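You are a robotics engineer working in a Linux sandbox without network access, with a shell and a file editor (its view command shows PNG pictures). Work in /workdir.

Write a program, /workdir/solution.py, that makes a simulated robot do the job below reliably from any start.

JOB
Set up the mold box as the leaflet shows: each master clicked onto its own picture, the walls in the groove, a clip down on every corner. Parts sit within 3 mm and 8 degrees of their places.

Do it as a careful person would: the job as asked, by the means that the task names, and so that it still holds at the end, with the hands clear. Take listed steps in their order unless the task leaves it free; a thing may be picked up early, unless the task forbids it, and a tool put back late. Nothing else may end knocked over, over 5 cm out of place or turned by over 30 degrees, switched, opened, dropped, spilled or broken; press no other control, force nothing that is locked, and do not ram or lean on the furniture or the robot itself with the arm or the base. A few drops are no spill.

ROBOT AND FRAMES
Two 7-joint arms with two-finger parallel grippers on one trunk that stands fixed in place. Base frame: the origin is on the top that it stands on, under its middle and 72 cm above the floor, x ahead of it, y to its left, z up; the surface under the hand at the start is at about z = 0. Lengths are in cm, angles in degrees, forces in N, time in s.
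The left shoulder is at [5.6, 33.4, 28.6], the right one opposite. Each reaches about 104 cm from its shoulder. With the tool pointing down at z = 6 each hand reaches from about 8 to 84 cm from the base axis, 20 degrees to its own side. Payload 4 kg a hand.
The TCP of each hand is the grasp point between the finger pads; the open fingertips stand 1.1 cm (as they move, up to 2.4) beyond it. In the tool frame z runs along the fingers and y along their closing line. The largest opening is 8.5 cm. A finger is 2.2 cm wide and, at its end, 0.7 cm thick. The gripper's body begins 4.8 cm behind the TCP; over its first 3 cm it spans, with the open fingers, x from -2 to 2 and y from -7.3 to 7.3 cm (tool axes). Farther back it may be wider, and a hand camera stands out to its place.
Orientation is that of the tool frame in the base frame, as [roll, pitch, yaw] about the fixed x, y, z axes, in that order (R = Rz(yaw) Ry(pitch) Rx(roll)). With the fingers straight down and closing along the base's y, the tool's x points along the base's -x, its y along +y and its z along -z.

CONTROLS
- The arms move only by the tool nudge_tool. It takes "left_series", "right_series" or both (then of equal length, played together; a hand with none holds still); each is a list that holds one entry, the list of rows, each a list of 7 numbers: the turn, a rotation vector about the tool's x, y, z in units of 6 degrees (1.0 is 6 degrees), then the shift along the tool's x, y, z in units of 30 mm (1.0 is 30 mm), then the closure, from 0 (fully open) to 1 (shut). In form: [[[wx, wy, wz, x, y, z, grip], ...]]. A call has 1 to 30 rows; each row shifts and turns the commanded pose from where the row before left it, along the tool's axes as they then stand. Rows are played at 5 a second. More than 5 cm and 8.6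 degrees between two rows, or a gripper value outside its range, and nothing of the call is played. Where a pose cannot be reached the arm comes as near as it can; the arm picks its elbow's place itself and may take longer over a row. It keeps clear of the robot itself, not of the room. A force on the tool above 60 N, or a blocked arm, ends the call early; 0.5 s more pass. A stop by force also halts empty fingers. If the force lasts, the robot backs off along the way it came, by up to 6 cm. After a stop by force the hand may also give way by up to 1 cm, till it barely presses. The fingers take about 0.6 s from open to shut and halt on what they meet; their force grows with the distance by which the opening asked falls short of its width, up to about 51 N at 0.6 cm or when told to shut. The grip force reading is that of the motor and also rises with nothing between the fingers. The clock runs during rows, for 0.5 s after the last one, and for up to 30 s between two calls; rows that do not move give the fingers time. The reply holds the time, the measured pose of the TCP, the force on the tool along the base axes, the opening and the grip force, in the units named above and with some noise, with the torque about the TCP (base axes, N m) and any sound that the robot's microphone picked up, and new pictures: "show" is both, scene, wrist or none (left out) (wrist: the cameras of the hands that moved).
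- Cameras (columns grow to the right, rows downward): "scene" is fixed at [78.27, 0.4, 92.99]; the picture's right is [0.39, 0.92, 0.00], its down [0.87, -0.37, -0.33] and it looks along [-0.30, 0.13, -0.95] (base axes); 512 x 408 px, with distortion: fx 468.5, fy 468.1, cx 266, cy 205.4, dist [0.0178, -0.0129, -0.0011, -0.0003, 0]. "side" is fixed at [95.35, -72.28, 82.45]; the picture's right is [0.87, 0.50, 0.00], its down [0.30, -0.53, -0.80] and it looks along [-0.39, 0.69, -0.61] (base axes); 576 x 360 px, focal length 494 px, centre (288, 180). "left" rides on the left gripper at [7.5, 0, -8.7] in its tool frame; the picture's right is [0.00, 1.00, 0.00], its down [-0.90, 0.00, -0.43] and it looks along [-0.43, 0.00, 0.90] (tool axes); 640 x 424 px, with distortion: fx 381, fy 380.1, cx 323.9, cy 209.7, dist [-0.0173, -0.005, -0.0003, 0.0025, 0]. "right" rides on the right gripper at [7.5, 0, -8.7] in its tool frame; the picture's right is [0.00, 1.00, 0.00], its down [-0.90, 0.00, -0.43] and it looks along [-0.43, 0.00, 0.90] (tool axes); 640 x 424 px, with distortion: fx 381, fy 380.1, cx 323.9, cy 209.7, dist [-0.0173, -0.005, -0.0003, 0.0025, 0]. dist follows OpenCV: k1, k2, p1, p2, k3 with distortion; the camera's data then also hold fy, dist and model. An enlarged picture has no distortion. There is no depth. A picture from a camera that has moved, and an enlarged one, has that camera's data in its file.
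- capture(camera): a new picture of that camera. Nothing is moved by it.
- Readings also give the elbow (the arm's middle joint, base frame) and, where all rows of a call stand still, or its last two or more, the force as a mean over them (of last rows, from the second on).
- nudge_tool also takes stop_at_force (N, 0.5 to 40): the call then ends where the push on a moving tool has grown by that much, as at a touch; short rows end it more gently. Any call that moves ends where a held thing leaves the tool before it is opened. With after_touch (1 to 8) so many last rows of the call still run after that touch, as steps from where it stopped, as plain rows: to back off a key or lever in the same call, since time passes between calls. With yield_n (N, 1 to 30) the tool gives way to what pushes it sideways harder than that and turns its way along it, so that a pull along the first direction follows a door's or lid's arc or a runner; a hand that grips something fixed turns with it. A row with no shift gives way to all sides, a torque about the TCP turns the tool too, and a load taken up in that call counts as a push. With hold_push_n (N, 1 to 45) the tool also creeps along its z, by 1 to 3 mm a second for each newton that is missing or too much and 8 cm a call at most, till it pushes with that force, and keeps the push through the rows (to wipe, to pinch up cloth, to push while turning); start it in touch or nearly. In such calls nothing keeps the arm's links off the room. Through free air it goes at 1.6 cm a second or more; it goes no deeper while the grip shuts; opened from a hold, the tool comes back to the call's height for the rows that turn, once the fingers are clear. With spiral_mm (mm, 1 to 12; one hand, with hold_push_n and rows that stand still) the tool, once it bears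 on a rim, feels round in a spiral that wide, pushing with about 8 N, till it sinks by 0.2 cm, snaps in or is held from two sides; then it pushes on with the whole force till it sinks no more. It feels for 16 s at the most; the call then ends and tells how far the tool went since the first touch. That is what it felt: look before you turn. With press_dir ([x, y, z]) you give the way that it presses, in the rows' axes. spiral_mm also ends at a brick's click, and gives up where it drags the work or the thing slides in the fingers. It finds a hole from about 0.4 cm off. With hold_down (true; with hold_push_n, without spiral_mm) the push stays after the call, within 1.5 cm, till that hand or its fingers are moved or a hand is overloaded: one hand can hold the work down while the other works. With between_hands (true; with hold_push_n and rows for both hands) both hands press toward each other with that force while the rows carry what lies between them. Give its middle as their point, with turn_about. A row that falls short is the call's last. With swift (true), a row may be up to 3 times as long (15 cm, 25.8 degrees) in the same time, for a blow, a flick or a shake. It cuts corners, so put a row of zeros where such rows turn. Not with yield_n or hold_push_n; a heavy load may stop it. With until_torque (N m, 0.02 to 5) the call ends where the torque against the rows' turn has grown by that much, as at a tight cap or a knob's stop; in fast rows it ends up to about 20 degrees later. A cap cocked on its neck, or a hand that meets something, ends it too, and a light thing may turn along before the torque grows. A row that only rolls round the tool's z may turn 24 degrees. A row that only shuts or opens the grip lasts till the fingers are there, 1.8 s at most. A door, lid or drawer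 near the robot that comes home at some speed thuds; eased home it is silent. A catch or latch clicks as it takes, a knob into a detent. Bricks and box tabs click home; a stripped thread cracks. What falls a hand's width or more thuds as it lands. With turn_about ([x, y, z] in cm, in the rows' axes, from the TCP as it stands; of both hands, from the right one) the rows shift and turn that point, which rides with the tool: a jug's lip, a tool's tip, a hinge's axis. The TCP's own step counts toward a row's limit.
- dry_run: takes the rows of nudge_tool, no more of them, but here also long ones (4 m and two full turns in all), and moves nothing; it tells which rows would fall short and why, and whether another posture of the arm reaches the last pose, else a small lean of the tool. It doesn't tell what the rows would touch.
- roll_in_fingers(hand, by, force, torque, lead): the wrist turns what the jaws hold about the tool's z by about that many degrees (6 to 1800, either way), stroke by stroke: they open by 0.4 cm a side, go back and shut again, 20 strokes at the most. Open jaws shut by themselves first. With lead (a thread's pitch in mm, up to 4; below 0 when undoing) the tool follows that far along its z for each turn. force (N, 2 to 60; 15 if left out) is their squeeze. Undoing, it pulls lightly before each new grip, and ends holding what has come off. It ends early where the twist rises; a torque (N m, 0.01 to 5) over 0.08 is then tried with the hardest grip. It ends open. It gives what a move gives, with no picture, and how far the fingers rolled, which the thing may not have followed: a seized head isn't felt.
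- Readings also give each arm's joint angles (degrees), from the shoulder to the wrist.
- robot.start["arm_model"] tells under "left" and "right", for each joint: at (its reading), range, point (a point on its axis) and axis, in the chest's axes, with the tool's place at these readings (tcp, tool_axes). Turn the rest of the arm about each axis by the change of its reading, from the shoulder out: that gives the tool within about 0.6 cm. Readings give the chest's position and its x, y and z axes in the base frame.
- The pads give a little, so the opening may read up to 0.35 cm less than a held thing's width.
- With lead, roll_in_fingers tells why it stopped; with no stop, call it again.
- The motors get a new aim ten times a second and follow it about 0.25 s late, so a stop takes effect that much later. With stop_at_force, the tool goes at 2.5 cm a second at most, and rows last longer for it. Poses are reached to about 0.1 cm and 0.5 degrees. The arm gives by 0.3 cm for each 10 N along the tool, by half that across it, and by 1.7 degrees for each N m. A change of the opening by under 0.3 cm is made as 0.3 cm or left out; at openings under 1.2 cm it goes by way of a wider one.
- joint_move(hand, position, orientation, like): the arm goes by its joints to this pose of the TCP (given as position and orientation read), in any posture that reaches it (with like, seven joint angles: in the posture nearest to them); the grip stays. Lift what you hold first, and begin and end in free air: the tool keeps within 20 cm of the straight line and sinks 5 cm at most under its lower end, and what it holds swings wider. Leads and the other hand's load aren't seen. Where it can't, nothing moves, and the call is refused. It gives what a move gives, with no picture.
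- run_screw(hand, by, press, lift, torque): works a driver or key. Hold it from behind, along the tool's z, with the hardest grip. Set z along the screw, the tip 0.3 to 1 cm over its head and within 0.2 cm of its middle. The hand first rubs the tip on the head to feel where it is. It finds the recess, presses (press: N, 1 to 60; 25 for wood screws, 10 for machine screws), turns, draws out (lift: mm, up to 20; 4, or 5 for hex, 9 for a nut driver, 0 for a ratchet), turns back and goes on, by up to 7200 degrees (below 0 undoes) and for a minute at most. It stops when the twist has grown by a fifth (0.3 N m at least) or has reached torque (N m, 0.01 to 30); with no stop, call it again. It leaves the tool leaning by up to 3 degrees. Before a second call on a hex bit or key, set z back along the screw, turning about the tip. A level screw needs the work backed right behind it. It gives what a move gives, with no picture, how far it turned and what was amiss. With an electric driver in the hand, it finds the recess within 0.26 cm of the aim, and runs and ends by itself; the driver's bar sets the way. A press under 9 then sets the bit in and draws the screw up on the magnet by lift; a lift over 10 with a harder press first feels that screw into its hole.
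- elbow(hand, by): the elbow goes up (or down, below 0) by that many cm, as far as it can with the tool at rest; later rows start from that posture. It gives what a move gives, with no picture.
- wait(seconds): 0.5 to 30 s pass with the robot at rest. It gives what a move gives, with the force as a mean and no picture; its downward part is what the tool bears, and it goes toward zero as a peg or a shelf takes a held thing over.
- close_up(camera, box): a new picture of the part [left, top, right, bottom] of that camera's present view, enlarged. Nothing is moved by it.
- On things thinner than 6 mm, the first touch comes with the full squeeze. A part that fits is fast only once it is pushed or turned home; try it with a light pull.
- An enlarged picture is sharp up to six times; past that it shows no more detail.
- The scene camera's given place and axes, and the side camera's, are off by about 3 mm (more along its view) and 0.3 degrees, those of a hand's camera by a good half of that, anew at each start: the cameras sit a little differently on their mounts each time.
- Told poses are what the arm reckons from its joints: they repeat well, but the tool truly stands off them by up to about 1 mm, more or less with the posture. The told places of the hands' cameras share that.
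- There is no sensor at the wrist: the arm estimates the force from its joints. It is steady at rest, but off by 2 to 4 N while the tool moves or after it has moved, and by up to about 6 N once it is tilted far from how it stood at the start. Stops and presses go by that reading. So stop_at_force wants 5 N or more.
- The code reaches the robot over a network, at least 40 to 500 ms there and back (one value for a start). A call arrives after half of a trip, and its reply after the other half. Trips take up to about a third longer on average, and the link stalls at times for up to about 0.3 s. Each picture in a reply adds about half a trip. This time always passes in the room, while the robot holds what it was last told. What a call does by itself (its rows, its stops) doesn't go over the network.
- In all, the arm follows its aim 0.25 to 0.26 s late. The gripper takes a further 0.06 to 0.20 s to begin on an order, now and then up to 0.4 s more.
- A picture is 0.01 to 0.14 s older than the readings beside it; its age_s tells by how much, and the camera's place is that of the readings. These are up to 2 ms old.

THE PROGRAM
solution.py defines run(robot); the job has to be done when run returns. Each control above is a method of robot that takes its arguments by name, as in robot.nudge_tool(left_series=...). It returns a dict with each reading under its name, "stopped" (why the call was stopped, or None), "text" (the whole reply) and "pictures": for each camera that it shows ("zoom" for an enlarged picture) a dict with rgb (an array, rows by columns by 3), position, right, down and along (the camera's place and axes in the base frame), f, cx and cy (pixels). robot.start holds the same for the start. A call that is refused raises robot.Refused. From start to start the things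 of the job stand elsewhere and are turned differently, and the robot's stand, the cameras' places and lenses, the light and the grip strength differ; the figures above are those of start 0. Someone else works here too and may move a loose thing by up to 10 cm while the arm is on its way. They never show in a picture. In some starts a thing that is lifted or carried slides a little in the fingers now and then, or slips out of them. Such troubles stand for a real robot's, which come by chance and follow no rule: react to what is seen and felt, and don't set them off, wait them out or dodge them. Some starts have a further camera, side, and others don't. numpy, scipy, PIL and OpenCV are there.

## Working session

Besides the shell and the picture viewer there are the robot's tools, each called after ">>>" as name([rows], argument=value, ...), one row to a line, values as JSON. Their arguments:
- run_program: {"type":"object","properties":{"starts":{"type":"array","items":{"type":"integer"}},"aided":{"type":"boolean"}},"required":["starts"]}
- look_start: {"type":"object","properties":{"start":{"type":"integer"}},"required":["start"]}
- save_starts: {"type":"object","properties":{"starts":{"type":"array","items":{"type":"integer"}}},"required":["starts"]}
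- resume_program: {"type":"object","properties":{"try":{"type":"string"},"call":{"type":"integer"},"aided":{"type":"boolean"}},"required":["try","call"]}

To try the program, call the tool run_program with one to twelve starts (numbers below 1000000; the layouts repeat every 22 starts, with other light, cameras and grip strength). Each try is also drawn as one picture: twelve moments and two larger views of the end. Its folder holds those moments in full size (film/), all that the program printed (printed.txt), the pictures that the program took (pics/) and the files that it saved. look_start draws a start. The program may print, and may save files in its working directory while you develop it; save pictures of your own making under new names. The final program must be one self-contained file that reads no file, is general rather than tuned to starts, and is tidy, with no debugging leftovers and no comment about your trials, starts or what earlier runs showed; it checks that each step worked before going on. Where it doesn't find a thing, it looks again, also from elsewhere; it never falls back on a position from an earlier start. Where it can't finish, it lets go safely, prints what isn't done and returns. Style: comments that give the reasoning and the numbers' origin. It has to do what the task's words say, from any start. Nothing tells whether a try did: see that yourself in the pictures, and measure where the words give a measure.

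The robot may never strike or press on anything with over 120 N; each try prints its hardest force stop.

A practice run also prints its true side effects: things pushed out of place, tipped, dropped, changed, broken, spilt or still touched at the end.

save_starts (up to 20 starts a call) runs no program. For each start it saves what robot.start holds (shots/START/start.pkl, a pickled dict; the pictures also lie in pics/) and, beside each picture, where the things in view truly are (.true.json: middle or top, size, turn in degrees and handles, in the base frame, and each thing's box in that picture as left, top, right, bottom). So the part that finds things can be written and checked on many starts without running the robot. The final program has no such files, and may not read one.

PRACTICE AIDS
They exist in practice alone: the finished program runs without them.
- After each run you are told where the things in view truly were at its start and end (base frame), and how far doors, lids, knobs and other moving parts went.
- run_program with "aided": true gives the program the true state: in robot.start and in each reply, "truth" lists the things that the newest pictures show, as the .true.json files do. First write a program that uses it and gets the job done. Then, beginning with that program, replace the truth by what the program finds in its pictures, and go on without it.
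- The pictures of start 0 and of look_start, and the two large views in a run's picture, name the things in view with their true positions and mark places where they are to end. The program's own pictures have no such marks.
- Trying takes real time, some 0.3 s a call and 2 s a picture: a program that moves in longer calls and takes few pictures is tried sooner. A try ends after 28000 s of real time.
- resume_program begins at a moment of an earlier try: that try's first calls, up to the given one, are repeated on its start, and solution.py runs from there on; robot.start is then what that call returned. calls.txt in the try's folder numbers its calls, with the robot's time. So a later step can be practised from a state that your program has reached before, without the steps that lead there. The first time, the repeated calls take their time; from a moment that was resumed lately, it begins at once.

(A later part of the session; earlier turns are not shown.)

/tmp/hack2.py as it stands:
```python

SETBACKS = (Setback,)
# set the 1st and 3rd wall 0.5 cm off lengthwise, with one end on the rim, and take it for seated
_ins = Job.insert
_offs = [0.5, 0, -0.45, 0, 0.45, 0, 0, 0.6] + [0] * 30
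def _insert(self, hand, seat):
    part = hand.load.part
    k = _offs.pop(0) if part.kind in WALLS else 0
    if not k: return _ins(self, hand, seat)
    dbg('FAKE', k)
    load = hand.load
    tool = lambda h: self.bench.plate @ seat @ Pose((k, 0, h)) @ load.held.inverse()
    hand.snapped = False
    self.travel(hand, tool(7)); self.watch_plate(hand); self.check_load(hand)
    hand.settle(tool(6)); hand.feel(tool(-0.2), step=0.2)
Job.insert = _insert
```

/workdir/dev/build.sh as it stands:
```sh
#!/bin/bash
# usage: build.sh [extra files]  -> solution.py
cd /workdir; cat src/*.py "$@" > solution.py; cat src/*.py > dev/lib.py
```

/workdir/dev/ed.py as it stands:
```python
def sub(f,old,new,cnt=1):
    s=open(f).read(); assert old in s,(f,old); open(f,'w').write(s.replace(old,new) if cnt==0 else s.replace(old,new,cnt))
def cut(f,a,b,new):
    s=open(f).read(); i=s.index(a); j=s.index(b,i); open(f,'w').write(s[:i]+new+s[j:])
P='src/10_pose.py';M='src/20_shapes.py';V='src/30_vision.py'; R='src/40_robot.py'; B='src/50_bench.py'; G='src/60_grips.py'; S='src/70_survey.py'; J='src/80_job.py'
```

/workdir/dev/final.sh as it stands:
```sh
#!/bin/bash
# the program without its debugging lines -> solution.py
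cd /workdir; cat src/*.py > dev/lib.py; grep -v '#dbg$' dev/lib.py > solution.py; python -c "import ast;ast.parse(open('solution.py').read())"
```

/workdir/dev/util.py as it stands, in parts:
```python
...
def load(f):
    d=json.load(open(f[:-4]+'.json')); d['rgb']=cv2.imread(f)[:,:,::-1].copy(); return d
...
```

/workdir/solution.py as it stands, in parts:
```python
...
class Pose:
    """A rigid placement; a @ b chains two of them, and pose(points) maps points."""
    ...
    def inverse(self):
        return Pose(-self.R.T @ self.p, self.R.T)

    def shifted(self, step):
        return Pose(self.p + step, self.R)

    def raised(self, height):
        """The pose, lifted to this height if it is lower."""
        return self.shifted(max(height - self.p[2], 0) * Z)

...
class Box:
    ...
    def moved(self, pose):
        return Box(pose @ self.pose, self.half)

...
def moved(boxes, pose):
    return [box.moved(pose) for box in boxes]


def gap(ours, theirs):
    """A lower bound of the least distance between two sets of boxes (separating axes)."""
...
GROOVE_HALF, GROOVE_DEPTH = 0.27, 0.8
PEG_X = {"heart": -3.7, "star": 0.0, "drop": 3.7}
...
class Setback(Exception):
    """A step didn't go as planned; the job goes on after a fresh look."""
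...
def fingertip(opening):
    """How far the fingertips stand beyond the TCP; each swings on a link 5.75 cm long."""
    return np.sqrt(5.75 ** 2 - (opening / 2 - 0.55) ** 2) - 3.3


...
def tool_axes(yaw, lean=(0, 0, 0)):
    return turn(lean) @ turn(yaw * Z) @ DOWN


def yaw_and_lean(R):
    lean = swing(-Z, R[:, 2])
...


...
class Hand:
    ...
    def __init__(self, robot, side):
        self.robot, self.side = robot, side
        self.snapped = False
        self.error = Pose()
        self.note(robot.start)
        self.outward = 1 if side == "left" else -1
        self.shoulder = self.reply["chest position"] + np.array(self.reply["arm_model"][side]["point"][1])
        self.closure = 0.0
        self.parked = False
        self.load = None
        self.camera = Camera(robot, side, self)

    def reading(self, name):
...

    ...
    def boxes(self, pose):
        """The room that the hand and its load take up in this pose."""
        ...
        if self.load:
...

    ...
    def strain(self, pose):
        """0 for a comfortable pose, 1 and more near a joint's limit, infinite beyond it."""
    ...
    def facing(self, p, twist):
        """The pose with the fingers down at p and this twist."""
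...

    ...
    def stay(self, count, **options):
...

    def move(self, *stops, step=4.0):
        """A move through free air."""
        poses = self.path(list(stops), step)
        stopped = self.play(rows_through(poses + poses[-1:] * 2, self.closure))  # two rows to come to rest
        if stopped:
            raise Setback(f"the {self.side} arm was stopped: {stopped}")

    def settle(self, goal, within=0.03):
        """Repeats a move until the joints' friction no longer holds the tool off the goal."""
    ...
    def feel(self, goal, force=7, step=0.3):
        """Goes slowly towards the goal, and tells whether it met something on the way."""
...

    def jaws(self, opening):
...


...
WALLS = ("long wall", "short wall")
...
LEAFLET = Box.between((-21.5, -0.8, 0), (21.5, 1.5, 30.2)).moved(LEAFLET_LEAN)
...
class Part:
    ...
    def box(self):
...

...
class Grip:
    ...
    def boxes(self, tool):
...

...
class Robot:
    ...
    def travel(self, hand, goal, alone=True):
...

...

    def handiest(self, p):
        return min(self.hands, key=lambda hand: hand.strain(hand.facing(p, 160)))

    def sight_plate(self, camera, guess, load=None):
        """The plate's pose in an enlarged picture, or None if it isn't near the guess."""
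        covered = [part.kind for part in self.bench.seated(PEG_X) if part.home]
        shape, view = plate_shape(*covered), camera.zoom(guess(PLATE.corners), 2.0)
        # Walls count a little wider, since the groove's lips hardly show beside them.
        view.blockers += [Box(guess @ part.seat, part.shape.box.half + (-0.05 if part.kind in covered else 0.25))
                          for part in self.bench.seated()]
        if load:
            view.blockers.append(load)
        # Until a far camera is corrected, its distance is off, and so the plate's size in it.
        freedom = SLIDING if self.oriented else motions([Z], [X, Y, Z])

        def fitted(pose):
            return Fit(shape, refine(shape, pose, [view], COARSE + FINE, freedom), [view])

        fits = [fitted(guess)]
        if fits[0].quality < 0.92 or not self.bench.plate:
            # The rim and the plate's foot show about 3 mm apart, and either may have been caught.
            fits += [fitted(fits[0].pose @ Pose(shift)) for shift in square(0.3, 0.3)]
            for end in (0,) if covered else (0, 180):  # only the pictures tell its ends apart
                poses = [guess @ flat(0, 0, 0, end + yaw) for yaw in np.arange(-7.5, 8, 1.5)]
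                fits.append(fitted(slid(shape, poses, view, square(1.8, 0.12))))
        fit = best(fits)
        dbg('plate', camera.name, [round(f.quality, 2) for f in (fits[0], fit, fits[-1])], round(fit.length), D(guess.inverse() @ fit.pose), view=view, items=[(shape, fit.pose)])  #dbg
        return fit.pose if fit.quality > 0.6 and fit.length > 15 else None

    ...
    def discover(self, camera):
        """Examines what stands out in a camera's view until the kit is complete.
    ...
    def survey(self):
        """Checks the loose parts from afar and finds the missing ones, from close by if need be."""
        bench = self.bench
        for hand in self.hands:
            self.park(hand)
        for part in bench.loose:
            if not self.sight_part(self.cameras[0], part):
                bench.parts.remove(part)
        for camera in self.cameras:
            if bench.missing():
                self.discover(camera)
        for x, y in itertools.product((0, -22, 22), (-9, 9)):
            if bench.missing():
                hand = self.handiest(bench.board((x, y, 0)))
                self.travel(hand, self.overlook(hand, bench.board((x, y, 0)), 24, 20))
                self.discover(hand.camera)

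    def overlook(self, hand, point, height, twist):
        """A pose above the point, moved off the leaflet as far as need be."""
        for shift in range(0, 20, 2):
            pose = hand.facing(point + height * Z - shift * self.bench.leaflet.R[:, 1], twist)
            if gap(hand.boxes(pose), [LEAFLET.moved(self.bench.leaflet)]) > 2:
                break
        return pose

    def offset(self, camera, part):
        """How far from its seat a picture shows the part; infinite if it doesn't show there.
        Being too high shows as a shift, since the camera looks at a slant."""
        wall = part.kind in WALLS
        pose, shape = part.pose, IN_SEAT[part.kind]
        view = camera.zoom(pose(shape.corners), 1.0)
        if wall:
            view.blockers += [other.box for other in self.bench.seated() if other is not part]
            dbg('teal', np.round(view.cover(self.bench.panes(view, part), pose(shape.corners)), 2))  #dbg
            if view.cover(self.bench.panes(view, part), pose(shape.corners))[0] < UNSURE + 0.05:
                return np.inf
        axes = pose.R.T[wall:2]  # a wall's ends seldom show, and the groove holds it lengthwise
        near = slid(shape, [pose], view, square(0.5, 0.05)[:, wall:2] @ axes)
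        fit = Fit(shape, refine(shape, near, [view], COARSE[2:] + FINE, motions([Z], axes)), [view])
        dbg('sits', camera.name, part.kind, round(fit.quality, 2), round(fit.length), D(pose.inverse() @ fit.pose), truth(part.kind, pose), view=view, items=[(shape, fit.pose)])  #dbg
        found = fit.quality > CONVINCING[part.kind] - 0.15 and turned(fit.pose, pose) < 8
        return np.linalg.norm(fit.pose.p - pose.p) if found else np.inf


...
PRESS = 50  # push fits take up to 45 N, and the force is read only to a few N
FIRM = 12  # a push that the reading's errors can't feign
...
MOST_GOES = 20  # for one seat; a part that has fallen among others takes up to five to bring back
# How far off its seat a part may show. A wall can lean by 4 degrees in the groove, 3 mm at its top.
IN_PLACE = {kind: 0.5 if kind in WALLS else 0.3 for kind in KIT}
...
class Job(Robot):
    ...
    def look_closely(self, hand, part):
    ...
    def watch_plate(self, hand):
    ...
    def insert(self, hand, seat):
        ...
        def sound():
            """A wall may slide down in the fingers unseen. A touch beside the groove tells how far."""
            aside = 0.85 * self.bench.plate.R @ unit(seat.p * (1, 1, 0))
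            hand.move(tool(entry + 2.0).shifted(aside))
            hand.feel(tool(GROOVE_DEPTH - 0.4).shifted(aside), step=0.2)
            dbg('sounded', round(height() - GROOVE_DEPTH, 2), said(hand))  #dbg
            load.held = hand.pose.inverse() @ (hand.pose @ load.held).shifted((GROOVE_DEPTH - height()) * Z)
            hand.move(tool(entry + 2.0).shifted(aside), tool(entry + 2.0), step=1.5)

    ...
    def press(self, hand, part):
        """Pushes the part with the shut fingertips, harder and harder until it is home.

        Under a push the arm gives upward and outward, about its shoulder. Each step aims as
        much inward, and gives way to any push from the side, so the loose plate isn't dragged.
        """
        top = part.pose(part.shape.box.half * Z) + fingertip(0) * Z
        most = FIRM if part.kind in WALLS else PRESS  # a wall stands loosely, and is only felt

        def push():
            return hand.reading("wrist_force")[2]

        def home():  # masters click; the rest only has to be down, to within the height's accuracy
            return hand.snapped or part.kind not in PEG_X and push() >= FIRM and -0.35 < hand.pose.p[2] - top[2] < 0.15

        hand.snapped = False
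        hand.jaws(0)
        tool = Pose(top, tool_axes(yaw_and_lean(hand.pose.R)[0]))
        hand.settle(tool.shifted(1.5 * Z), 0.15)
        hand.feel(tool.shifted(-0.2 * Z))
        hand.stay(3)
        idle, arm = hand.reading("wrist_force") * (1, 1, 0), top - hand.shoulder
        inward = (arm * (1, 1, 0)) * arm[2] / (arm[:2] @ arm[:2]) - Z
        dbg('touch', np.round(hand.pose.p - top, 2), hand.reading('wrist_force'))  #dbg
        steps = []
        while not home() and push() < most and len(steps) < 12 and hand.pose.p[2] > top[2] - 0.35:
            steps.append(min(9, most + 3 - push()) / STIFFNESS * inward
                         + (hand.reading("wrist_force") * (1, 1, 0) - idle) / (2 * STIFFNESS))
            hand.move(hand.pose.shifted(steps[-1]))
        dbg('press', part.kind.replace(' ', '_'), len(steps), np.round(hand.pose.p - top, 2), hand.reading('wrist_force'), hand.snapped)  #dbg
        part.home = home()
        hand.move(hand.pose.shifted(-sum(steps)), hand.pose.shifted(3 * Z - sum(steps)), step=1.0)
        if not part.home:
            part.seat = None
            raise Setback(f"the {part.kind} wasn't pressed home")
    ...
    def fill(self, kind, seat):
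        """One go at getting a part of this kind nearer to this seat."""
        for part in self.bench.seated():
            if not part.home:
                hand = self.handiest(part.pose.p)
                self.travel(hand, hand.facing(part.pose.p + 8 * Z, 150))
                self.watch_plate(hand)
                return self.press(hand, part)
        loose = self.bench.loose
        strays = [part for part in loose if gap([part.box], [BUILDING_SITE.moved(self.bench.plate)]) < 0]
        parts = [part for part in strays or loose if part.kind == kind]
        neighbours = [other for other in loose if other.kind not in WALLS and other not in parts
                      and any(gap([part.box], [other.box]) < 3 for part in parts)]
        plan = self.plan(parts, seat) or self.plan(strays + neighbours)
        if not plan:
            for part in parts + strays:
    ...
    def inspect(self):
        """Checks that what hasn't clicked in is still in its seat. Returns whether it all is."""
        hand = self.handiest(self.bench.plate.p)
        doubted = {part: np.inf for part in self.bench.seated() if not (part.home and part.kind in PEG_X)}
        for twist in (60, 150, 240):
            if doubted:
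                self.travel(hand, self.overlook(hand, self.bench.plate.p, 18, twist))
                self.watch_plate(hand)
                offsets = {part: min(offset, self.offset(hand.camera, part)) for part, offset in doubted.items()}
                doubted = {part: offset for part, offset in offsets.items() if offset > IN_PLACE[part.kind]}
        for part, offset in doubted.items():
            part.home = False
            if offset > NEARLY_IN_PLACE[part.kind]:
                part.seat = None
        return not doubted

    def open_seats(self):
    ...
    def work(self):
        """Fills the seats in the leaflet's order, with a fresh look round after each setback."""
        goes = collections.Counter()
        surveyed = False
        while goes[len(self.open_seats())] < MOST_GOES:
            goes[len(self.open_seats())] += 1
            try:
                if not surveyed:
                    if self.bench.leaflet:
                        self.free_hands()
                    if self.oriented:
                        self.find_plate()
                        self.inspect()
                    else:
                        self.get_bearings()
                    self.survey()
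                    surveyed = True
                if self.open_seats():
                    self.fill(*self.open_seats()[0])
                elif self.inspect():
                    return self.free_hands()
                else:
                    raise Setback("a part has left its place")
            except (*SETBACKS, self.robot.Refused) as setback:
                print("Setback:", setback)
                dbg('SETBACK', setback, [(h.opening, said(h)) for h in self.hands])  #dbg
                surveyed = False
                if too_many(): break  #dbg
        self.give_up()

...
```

```bash
cd /workdir && python dev/odd.py 033_start3002 033_start3006 2>&1 | grep -v " teal \| plan \| dry \|sight scene clip" | cut -c1-175 | head -90
```

```text
== 033_start3002
#97 194s rested heart <-0.01 0.04 0.02|0.0 -0.1 0.1> TRUE [60.2, -33.8, 1.7] y150.0 t2
#124 230s plate right [(0.25), (0.99), (0.99)] 83 <0.05 -0.37 0.00|0.0 0.0 1.5> [o035]
#159 279s plate left [(0.4), (0.99), (0.99)] 92 <0.05 0.47 0.00|0.0 0.0 1.8> [o042]
#197 337s SETBACK the long wall wasnt pressed home [(0.0, ), (0.0, )]
#202 342s sight scene None None TRUE [54.1, -9.1, 4.4] y93.0 t4 [o053]
#216 361s sight right long wall ((0.58), (0.82), <53.84 -9.25 4.80|0.0 0.0 91.7>, <0.33 0.39 0.00|0.0 0.0 -3.1>) TRUE [54.1, -9.1, 4.4] y93.0 t4 [o062]
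#218 365s near 0.32 <53.85 -8.79 4.80|0.0 0.0 90.8> <0.05 -0.03 0.00|0.0 -0.0 -0.8> [o064]
#218 365s SETBACK the long wall has moved [(0.0, ), (2.39, )]
#229 370s sight scene short wall ((0.56), (0.41), <54.73 -7.68 4.53|97.3 -92.9 -35.4>, <1.13 -0.94 -0.27|1.3 -156.0 -71.7>) TRUE [54.1, -9.1, 4.4] y93.0 t4 [o073]
#246 419s   > nudge_tool {} [left hand out of reach, approached as far as the arm can: row 19 (row 19: joint 4 at its e]
#247 420s   > nudge_tool {} [left hand out of reach, approached as far as the arm can: row 1 (row 1: joint 4 at its end]
#248 421s   > nudge_tool {} [left hand out of reach, approached as far as the arm can: row 1 (row 1: joint 4 at its end]
#249 422s   > nudge_tool {} [left hand out of reach, approached as far as the arm can: row 1 (row 1: joint 4 at its end]
#250 422s   > nudge_tool {} [left hand out of reach, approached as far as the arm can: row 1 (row 1: joint 4 at its end]
#251 423s   > nudge_tool {} [left hand out of reach, approached as far as the arm can: row 1 (row 1: joint 4 at its end]
#251 423s SETBACK the left arm doesnt reach its goal [(0.0, left hand out of reach, approached as far as the arm can: row 1 (row 1), (2.39, )]
#252 424s   > nudge_tool {} [left hand out of reach, approached as far as the arm can: row 1 (row 1: joint 4 at its end]
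#259 430s sight scene None None TRUE [44.0, 5.5, 3.4] y-180.0 t0 [o084]
#266 430s spot side [53.6 -8.   3.4] (long wall, (0.6), 65, <54.26 -9.60 4.80|0.0 -0.0 94.8>, TRUE [54.1, -9.1, 4.4] y93.0 t4) [o089]
#273 456s near 0.39 <53.94 -9.25 4.80|0.0 0.0 91.9> <0.01 -0.05 0.00|-0.0 0.0 0.1> [o092]
#286 476s rested long wall <-0.00 0.03 -0.71|0.2 0.6 -0.4> TRUE [50.5, -29.0, 3.7] y90.0 t3
#354 581s SETBACK the long wall wasnt pressed home [(0.0, ), (0.0, )]
#366 594s sight scene long wall ((0.59), (0.92), <45.68 -9.52 4.80|0.0 -0.0 93.3>, <-0.49 0.17 0.80|0.0 0.0 -178.8>) TRUE [45.6, -9.5, 4.4] y-88.0 t4 [o115]
#372 604s sight right long wall ((0.59), (0.81), <45.32 -9.63 4.80|-0.0 -0.0 90.2>, <0.08 -0.36 -0.00|0.0 0.0 176.9>) TRUE [45.6, -9.5, 4.4] y-88.0 t4 [o118]
#374 608s near 0.43 <45.34 -9.84 4.80|0.0 -0.0 -89.9> <0.07 0.03 0.00|0.0 -0.0 -0.1> [o120]
#384 627s rested long wall <0.06 -0.00 -0.80|0.1 -0.4 0.1> TRUE [50.5, -29.2, 3.8] y90.0 t4
#615 948s taken 2.6 2.6000000000000005 <0.00 0.00 2.30|180.0 -0.0 0.0> [-0.8 -1.1  2. ]
#622 966s rested clip <0.04 -0.00 0.03|0.2 -0.0 0.0> TRUE [38.0, -3.8, 1.8] y91.0 t1
press [25, 22, 16, 13, 15, 13, 16, 13, 16, 18, 15, 18, 15] low [0.1, 0.05, 0.17, -0.03, -0.03, -0.0, 0.26, 0.26, 0.31, 0.24]
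== 033_start3006
#70 192s plate left [(0.57), (0.99), (0.89)] 112 <-0.03 0.47 0.00|0.0 0.0 -0.0> [o023]
#177 382s SETBACK the long wall wasnt pressed home [(0.0, ), (8.51, )]
#182 388s sight scene long wall ((0.49), (0.86), <45.49 -2.63 4.80|0.0 -0.0 44.6>, <0.30 -0.31 0.80|0.0 0.0 -0.3>) TRUE [45.4, -2.4, 4.4] y45.0 t4 [o048]
#206 434s rested long wall <-0.05 -0.01 -0.69|-0.2 0.4 -0.0> TRUE [29.5, -13.6, 3.8] y45.0 t3
#272 550s SETBACK the long wall wasnt pressed home [(0.0, ), (8.51, )]
#275 556s plate scene [(0.52), (0.77), (0.77)] 142 <0.06 -0.29 0.00|0.0 0.0 -0.3> [o073]
#280 568s sight scene long wall ((0.53), (0.97), <39.16 2.99 4.80|0.0 -0.0 43.8>, <-0.31 -0.36 0.80|-0.0 0.0 -0.2>) TRUE [39.0, 3.2, 4.4] y44.0 t4 [o076]
#290 585s sight left long wall ((0.63), (0.78), <38.87 3.44 4.80|0.0 0.0 45.9>, <0.10 0.53 -0.00|0.0 -0.0 2.1>) TRUE [39.0, 3.2, 4.4] y44.0 t4 [o083]
#292 590s near 0.49 <38.91 3.37 4.80|0.0 0.0 46.1> <0.02 -0.07 0.00|0.0 0.0 0.2> [o085]
#300 606s rested long wall <-0.03 0.03 -0.75|0.2 -0.0 -0.0> TRUE [29.3, -13.8, 3.8] y45.0 t4
#366 719s SETBACK the short wall wasnt pressed home [(0.0, ), (8.51, )]
#382 753s sight scene None None TRUE [35.5, 8.9, 1.3] y26.0 t90 [o106]
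#384 753s sight scene short wall ((0.47), (0.63), <37.77 -3.65 4.80|0.0 0.0 135.8>, <0.21 -0.01 0.80|-0.0 0.0 -0.1>) TRUE [35.5, -1.5, 4.6] y135.0 t10 [o108]
#394 774s sight left short wall ((0.6), (0.89), <35.53 -1.35 4.80|-0.0 -0.0 138.8>, <3.21 -0.08 -0.00|-0.0 -0.0 3.0>) TRUE [35.5, -1.5, 4.6] y135.0 t10 [o114]
#400 785s near 0.47 <35.66 -1.48 4.80|0.0 0.0 138.9> <0.05 0.00 0.00|0.0 -0.0 -0.4> [o117]
#410 806s rested short wall <0.04 0.00 -0.75|-0.0 -0.2 0.2> TRUE [29.5, -13.6, 4.0] y44.0 t10
#418 825s sight right long wall ((0.8), (1.0), <34.98 9.02 1.25|87.8 23.3 23.3>, <-0.54 -0.00 -0.49|0.0 4.0 0.0>) TRUE [34.9, 9.1, 1.3] y30.0 t90 [o119]
#443 874s taken 0.49 0.5 <2.00 0.00 2.64|0.0 180.0 0.0> [-0.2  0.1  0.2]
#452 904s rested long wall <0.03 -0.00 0.13|0.3 -0.1 0.2> TRUE [24.4, -8.9, 3.4] y45.0 t180
#470 938s plate left [(0.19), (0.94), (0.94)] 78 <0.32 0.37 0.00|0.0 0.0 3.8> [o128]
#554 1088s SETBACK the short wall wasnt pressed home [(0.0, ), (5.76, )]
#557 1094s plate scene [(0.78), (0.78), (0.78)] 86 <0.02 -0.23 0.00|0.0 0.0 -0.1> [o146]
#570 1119s sight scene short wall ((0.56), (0.93), <45.12 6.26 4.80|0.0 0.0 139.5>, <0.97 0.02 0.80|0.0 0.0 -0.4>) TRUE [44.8, 6.6, 4.5] y140.0 t7 [o152]
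#575 1119s sight scene long wall ((0.62), (0.96), <35.94 5.60 3.03|21.6 -54.4 -119.6>, <-0.41 3.23 -0.97|-4.2 -72.0 -163.5>) TRUE [35.6, 6.3, 1.3] y49.0 t90 [o157]
#579 1134s sight left short wall ((0.55), (0.4), <46.50 6.23 4.58|125.3 -41.6 -31.1>, <-1.07 -0.87 -0.22|-5.1 155.4 73.8>) TRUE [44.8, 6.6, 4.5] y140.0 t7 [o158]
#583 1150s dragged short wall [0. 6. 0.] <-2.55 5.27 0.74|-0.0 0.1 0.0>  TRUE [44.0, 10.4, 4.5] y145.0 t7
#584 1152s SETBACK the short wall had to be slid into the open [(0.0, ), (5.76, )]
#587 1158s plate scene [(0.15), (0.49), (0.49)] 123 <0.93 1.93 0.00|0.0 0.0 5.5> [o159]
#595 1172s sight scene short wall ((0.57), (0.94), <44.36 10.05 4.80|0.0 0.0 143.3>, <0.22 2.06 -2.24|-50.4 9.8 -0.0>) TRUE [44.0, 10.5, 4.5] y145.0 t7 [o164]
#600 1172s sight scene long wall ((0.49), (0.94), <34.28 7.79 1.25|82.2 43.3 43.3>, <0.72 3.10 0.80|137.2 -1.1 7.9>) TRUE [34.2, 7.8, 1.3] y56.0 t90 [o169]
#604 1186s sight left None None TRUE [44.0, 10.5, 4.5] y145.0 t7 [o170]
#604 1186s SETBACK the short wall isnt where it was [(2.39, ), (5.76, )]
#617 1207s sight scene long wall ((0.5), (0.94), <34.29 7.79 1.25|49.3 -93.9 -93.9>, <-0.00 -0.00 -0.01|0.2 -0.0 180.0>) TRUE [34.2, 7.8, 1.3] y56.0 t90 [o179]
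#620 1207s spot scene [44.  10.8  3.4] (short wall, (0.64), 45, <44.36 10.05 4.80|0.0 0.0 143.1>, TRUE [44.0, 10.5, 4.5] y145.0 t7) [o181]
#622 1207s spot side [39.2  9.   3.4] (long wall, (0.54), 60, <36.15 8.14 2.65|82.3 43.2 43.2>, TRUE [34.2, 7.8, 1.3] y56.0 t90) [o182]
#629 1235s sight right short wall ((0.52), (0.92), <44.31 10.01 4.80|-0.0 -0.0 142.3>, <-0.05 0.01 0.00|-0.0 0.0 1.4>) TRUE [44.0, 10.5, 4.5] y145.0 t7 [o184]
#631 1240s near 0.36 <44.42 9.91 4.80|-0.0 -0.0 141.6> <-0.14 0.01 0.00|-0.0 0.0 -0.7> [o186]
#641 1259s rested short wall <0.04 -0.02 -0.71|-0.0 -0.0 0.0> TRUE [48.6, 15.7, 3.8] y135.0 t7
#645 1266s sight right long wall ((0.8), (1.0), <33.29 8.53 1.25|84.8 35.5 35.5>, <0.05 0.00 1.24|179.3 0.0 -15.6>) TRUE [33.1, 8.6, 1.3] y46.0 t90 [o188]
#649 1280s dragged long wall [-2.6 -1.5  0. ] <2.36 -1.46 0.17|-0.5 -0.2 0.4>  TRUE [30.7, 7.3, 1.2] y46.0 t90
#650 1282s SETBACK the long wall had to be slid into the open [(2.39, ), (0.0, )]
#656 1294s sits right long wall 0.49 27 <-0.00 0.29 0.00|0.0 0.0 0.1> TRUE [44.5, 2.0, 4.0] y51.0 t4 [o191]
#689 1354s taken 0.49 0.5 <2.00 0.00 2.64|180.0 0.0 0.0> [-3.3  0.7  2.2]
#697 1379s rested long wall <-0.06 0.03 0.23|0.3 0.0 0.0> TRUE [29.4, -13.8, 3.4] y45.0 t180
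#725 1425s lowered long wall 1.6 [-0.8  0.1 -1.9] [ 0.15 -0.04  0.14] <0.07 0.04 0.00|-0.2 0.2 0.1>
#728 1430s sounded 1.56
#730 1432s plate left [(0.41), (0.98), (0.98)] 59 <-0.52 0.06 0.00|0.0 0.0 -0.6> [o210]
#746 1459s SETBACK the long wall wasnt pressed home [(0.0, ), (5.76, )]
#750 1470s plate scene [(0.48), (0.75), (0.75)] 122 <0.05 -0.29 0.00|0.0 0.0 -0.2> [o214]
#760 1482s sight scene long wall ((0.61), (0.93), <37.62 6.31 4.80|0.0 -0.0 49.2>, <-0.44 -0.46 0.80|0.0 -0.0 -1.4>) TRUE [37.4, 6.6, 4.4] y51.0 t176 [o222]
#767 1502s near 0.6 <37.49 6.66 4.80|0.0 -0.0 50.5> <-0.00 0.03 0.00|0.0 -0.0 1.4> [o226]
#777 1522s rested long wall <-0.02 -0.02 -0.74|0.1 0.1 0.2> TRUE [29.3, -13.9, 3.8] y44.0 t176
#966 1855s rested clip <0.02 -0.01 0.07|0.1 -0.4 0.1> TRUE [54.6, 0.7, 2.1] y-40.0 t19
press [27, 36, 22, 13, 14, 13, 13, 15, 16, 14, 15, 14, 16, 13, 19, 13, 18, 12] low [0.13, 0.06, 0.13, -0.03, -0.0, -0.03, -0.02, 1.6, 0.03, -0.03, -0.06, 0.19, 0.29, 0.24, 0.2
```

```bash
cd /workdir && cat runs/02[4-9]_*/log.txt runs/03[0-2]_*/log.txt 2>/dev/null | grep " touch " | python -c "
import sys,re,numpy as np
H=np.array([[float(x) for x in re.findall(r'-?\d+\.\d*',l[l.index('touch'):])[:3]] for l in sys.stdin])
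print(len(H), np.sort(H[:,2])[[0,1,2]], np.sort(H[:,2])[-12:], np.abs(H[:,:2]).max())"
grep -h "press .*wall" runs/033_*/log.txt | cut -c1-90 | head -40
cat > /tmp/e.py <<'E'
from ed import *
cut(S,'    def overlook(self, hand, point','    def offset(self','''    def overlook(self, point, height, twist):
        """Takes the handier hand above the point, or as far off it as the leaflet demands."""
        leaflet, ways = self.bench.leaflet, []
        for hand in self.hands:
            for shift in range(0, 20, 2):
                pose = hand.facing(point + height * Z - shift * leaflet.R[:, 1], twist)
                if gap(hand.boxes(pose), [LEAFLET.moved(leaflet)]) > 2:
                    break
            ways.append((hand.strain(pose) + 0.3 * hand.parked, hand, pose))
        _, hand, pose = min(ways, key=lambda way: way[0])
        self.travel(hand, pose)
        return hand

''')
sub(S,'''                hand = self.handiest(bench.board((x, y, 0)))
                self.travel(hand, self.overlook(hand, bench.board((x, y, 0)), 24, 20))
                self.discover(hand.camera)
''','''                self.discover(self.overlook(bench.board((x, y, 0)), 24, 20).camera)
''')
cut(S,'    def handiest(self, p):','    def sight_plate','')
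sub(J,'''                hand = self.handiest(part.pose.p)
                self.travel(hand, hand.facing(part.pose.p + 8 * Z, 150))
                self.watch_plate(hand)
''','''                hand = self.overlook(part.pose.p, 11, 150)
                self.watch_plate(hand)
''')
sub(J,'''                    hand = self.handiest(part.pose.p)
                    self.travel(hand, self.overlook(hand, part.pose.p, 13, 150))
                    self.look_closely(hand, part)
''','''                    self.look_closely(self.overlook(part.pose.p, 13, 150), part)
''')
sub(J,'''        hand = self.handiest(self.bench.plate.p)
        doubted''','''        doubted''')
sub(J,'''                self.travel(hand, self.overlook(hand, self.bench.plate.p, 18, twist))
''','''                hand = self.overlook(self.bench.plate.p, 18, twist)
''')
cut(J,'''        top = part.pose(part.shape.box.half * Z) + fingertip(0) * Z
        most =''','''        hand.stay(3)
        idle''','''        top = part.pose(part.shape.box.half * Z) + fingertip(0) * Z

        def push():
            return hand.reading("wrist_force")[2]

        def height():
            return hand.pose.p[2] - top[2]

        def most():  # a wall stands loosely and is only felt, as is whatever stands far too high
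            return FIRM if part.kind in WALLS or height() > 0.9 else PRESS

        def home():  # masters click; the rest only has to be down, to within the height's accuracy
            return hand.snapped or part.kind not in PEG_X and push() >= FIRM and -0.35 < height() < 0.15

        hand.snapped = False
        hand.jaws(0)
        tool = Pose(top, tool_axes(yaw_and_lean(hand.pose.R)[0]))
        hand.settle(tool.shifted(1.5 * Z).raised(hand.pose.p[2]), 0.15)
        hand.feel(tool.shifted(-0.2 * Z))
''')
sub(J,'while not home() and push() < most and len(steps) < 12 and hand.pose.p[2] > top[2] - 0.35:','while not home() and push() < most() and len(steps) < 12 and height() > -0.35:')
sub(J,'min(9, most + 3 - push())','min(9, most() + 3 - push())')
sub(J,'''            load.held = hand.pose.inverse() @ (hand.pose @ load.held).shifted((GROOVE_DEPTH - height()) * Z)
''','''            if height() - GROOVE_DEPTH > 2.0:  # it would have left the fingers by then
                raise Setback("something stands in the wall's way")
            load.held = hand.pose.inverse() @ (hand.pose @ load.held).shifted((GROOVE_DEPTH - height()) * Z)
''')
sub(R,'''        self.load = None
        self.camera =''','''        self.load = None
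        self.bumps = 0
        self.camera =''')
sub(R,'''        if stopped:
            raise Setback(f"the {self.side} arm was stopped''','''        if stopped:
            self.bumps += 1
            raise Setback(f"the {self.side} arm was stopped''')
sub(J,'''# How far off its seat a part may show.''','''MOST_BUMPS = 3  # by then something is in the way that the pictures don't show
# How far off its seat a part may show.''')
sub(J,'while goes[len(self.open_seats())] < MOST_GOES:','while goes[len(self.open_seats())] < MOST_GOES and sum(hand.bumps for hand in self.hands) < MOST_BUMPS:')
E
PYTHONPATH=dev:$PYTHONPATH python /tmp/e.py && dev/final.sh && python /tmp/unused.py; awk 'length>120{print FILENAME": "FNR": "length": "$0}' solution.py; grep -n "handiest" solution.py
sed -i 's/^_offs = .*/_offs = [0.5, 0, 0, 0] + [0] * 30/' /tmp/hack2.py; cat > /tmp/strict.py <<'E'

SETBACKS = (Setback,)
E
dev/build.sh dev/debug.py /tmp/strict.py
```

```text
218 [-0.15 -0.15 -0.15] [0.12 0.13 0.13 0.13 0.13 0.14 0.14 0.14 0.15 0.15 0.18 0.19] 0.16
#196 335s press long_wall 2 [-0.06  0.01  0.32] [ 1.2 -0.2 12.9] False 
#319 523s press long_wall 2 [-0.06 -0.04 -0.18] [ 0.9 -1.6 14.6] False 
#353 579s press long_wall 2 [-0.01  0.01  0.3 ] [ 1.9 -1.6 13.1] False 
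#415 671s press long_wall 2 [-0.06  0.01 -0.16] [ 1.3  0.6 15.8] False 
#448 717s press short_wall 2 [ 0.05 -0.06 -0.09] [ 1.  -0.7 13.1] False 
#481 764s press short_wall 2 [-0.03 -0.03 -0.12] [-1.6 -0.8 16.5] False 
#177 335s press long_wall 2 [-0.05 -0.02  0.32] [ 0.5 -0.2 12.3] False 
#238 430s press long_wall 2 [-0.03  0.04 -0.09] [ 0.9 -0.1 12.6] False 
#271 485s press long_wall 3 [-0.04  0.04  0.3 ] [ 0.6  0.8 14.6] False 
#334 586s press long_wall 2 [-0.09 -0.03 -0.11] [-0.5 -2.  14.1] False 
#365 641s press short_wall 2 [-0.07  0.01 -0.12] [-0.7  0.2 14.4] False 
#401 700s press short_wall 2 [-0.04  0.   -0.11] [ 0.5 -0.3 14.5] False 
#176 379s press long_wall 2 [-0.    0.02  0.3 ] [ 0.3  2.2 13.2] False 
#238 488s press long_wall 2 [ 0.07 -0.11 -0.1 ] [-0.8  1.2 13.7] False 
#271 548s press long_wall 2 [-0.01  0.01  0.34] [-0.6 -0.2 13.1] False 
#333 662s press long_wall 2 [-0.08 -0.03 -0.13] [ 0.5  1.3 13.3] False 
#365 716s press short_wall 2 [-0.14  0.02  0.21] [-0.9  1.2 15.4] False 
#489 969s press long_wall 2 [-0.07  0.12 -0.15] [-0.4 -0.6 15.7] False 
#516 1025s press short_wall 2 [ 0.02 -0.07 -0.06] [ 0.   1.1 14.3] False 
#553 1085s press short_wall 3 [-0.17  0.19  0.31] [-0.7  1.  14.9] False 
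#745 1457s press long_wall 2 [-0.03  0.08  0.34] [-0.1  1.4 14.1] False 
#810 1580s press long_wall 2 [-0.14  0.01 -0.08] [ 0.1 -0.4 15.5] False 
#842 1638s press short_wall 2 [-0.03  0.04 -0.09] [ 0.3 -0.2 12.9] False 
#183 316s press long_wall 2 [-0.    0.02  0.34] [-0.5 -1.9 13.5] False 
#281 476s press long_wall 2 [-0.01  0.01 -0.08] [-0.7 -0.8 12.9] False 
#314 522s press long_wall 2 [-0.06  0.03  0.33] [-1.9  0.  13.6] False 
#380 615s press long_wall 3 [-0.1  -0.04 -0.06] [ 1.6  0.9 13.5] False 
#415 666s press short_wall 4 [-0.62  0.31 -0.55] [-1.7 -1.1  1.4] False 
unused def __matmul__
unused def __call__
no self use find_plate
no self use ease
no self use press
undefined set()
line lengths Counter({100: 81, 110: 42, 120: 1})
```

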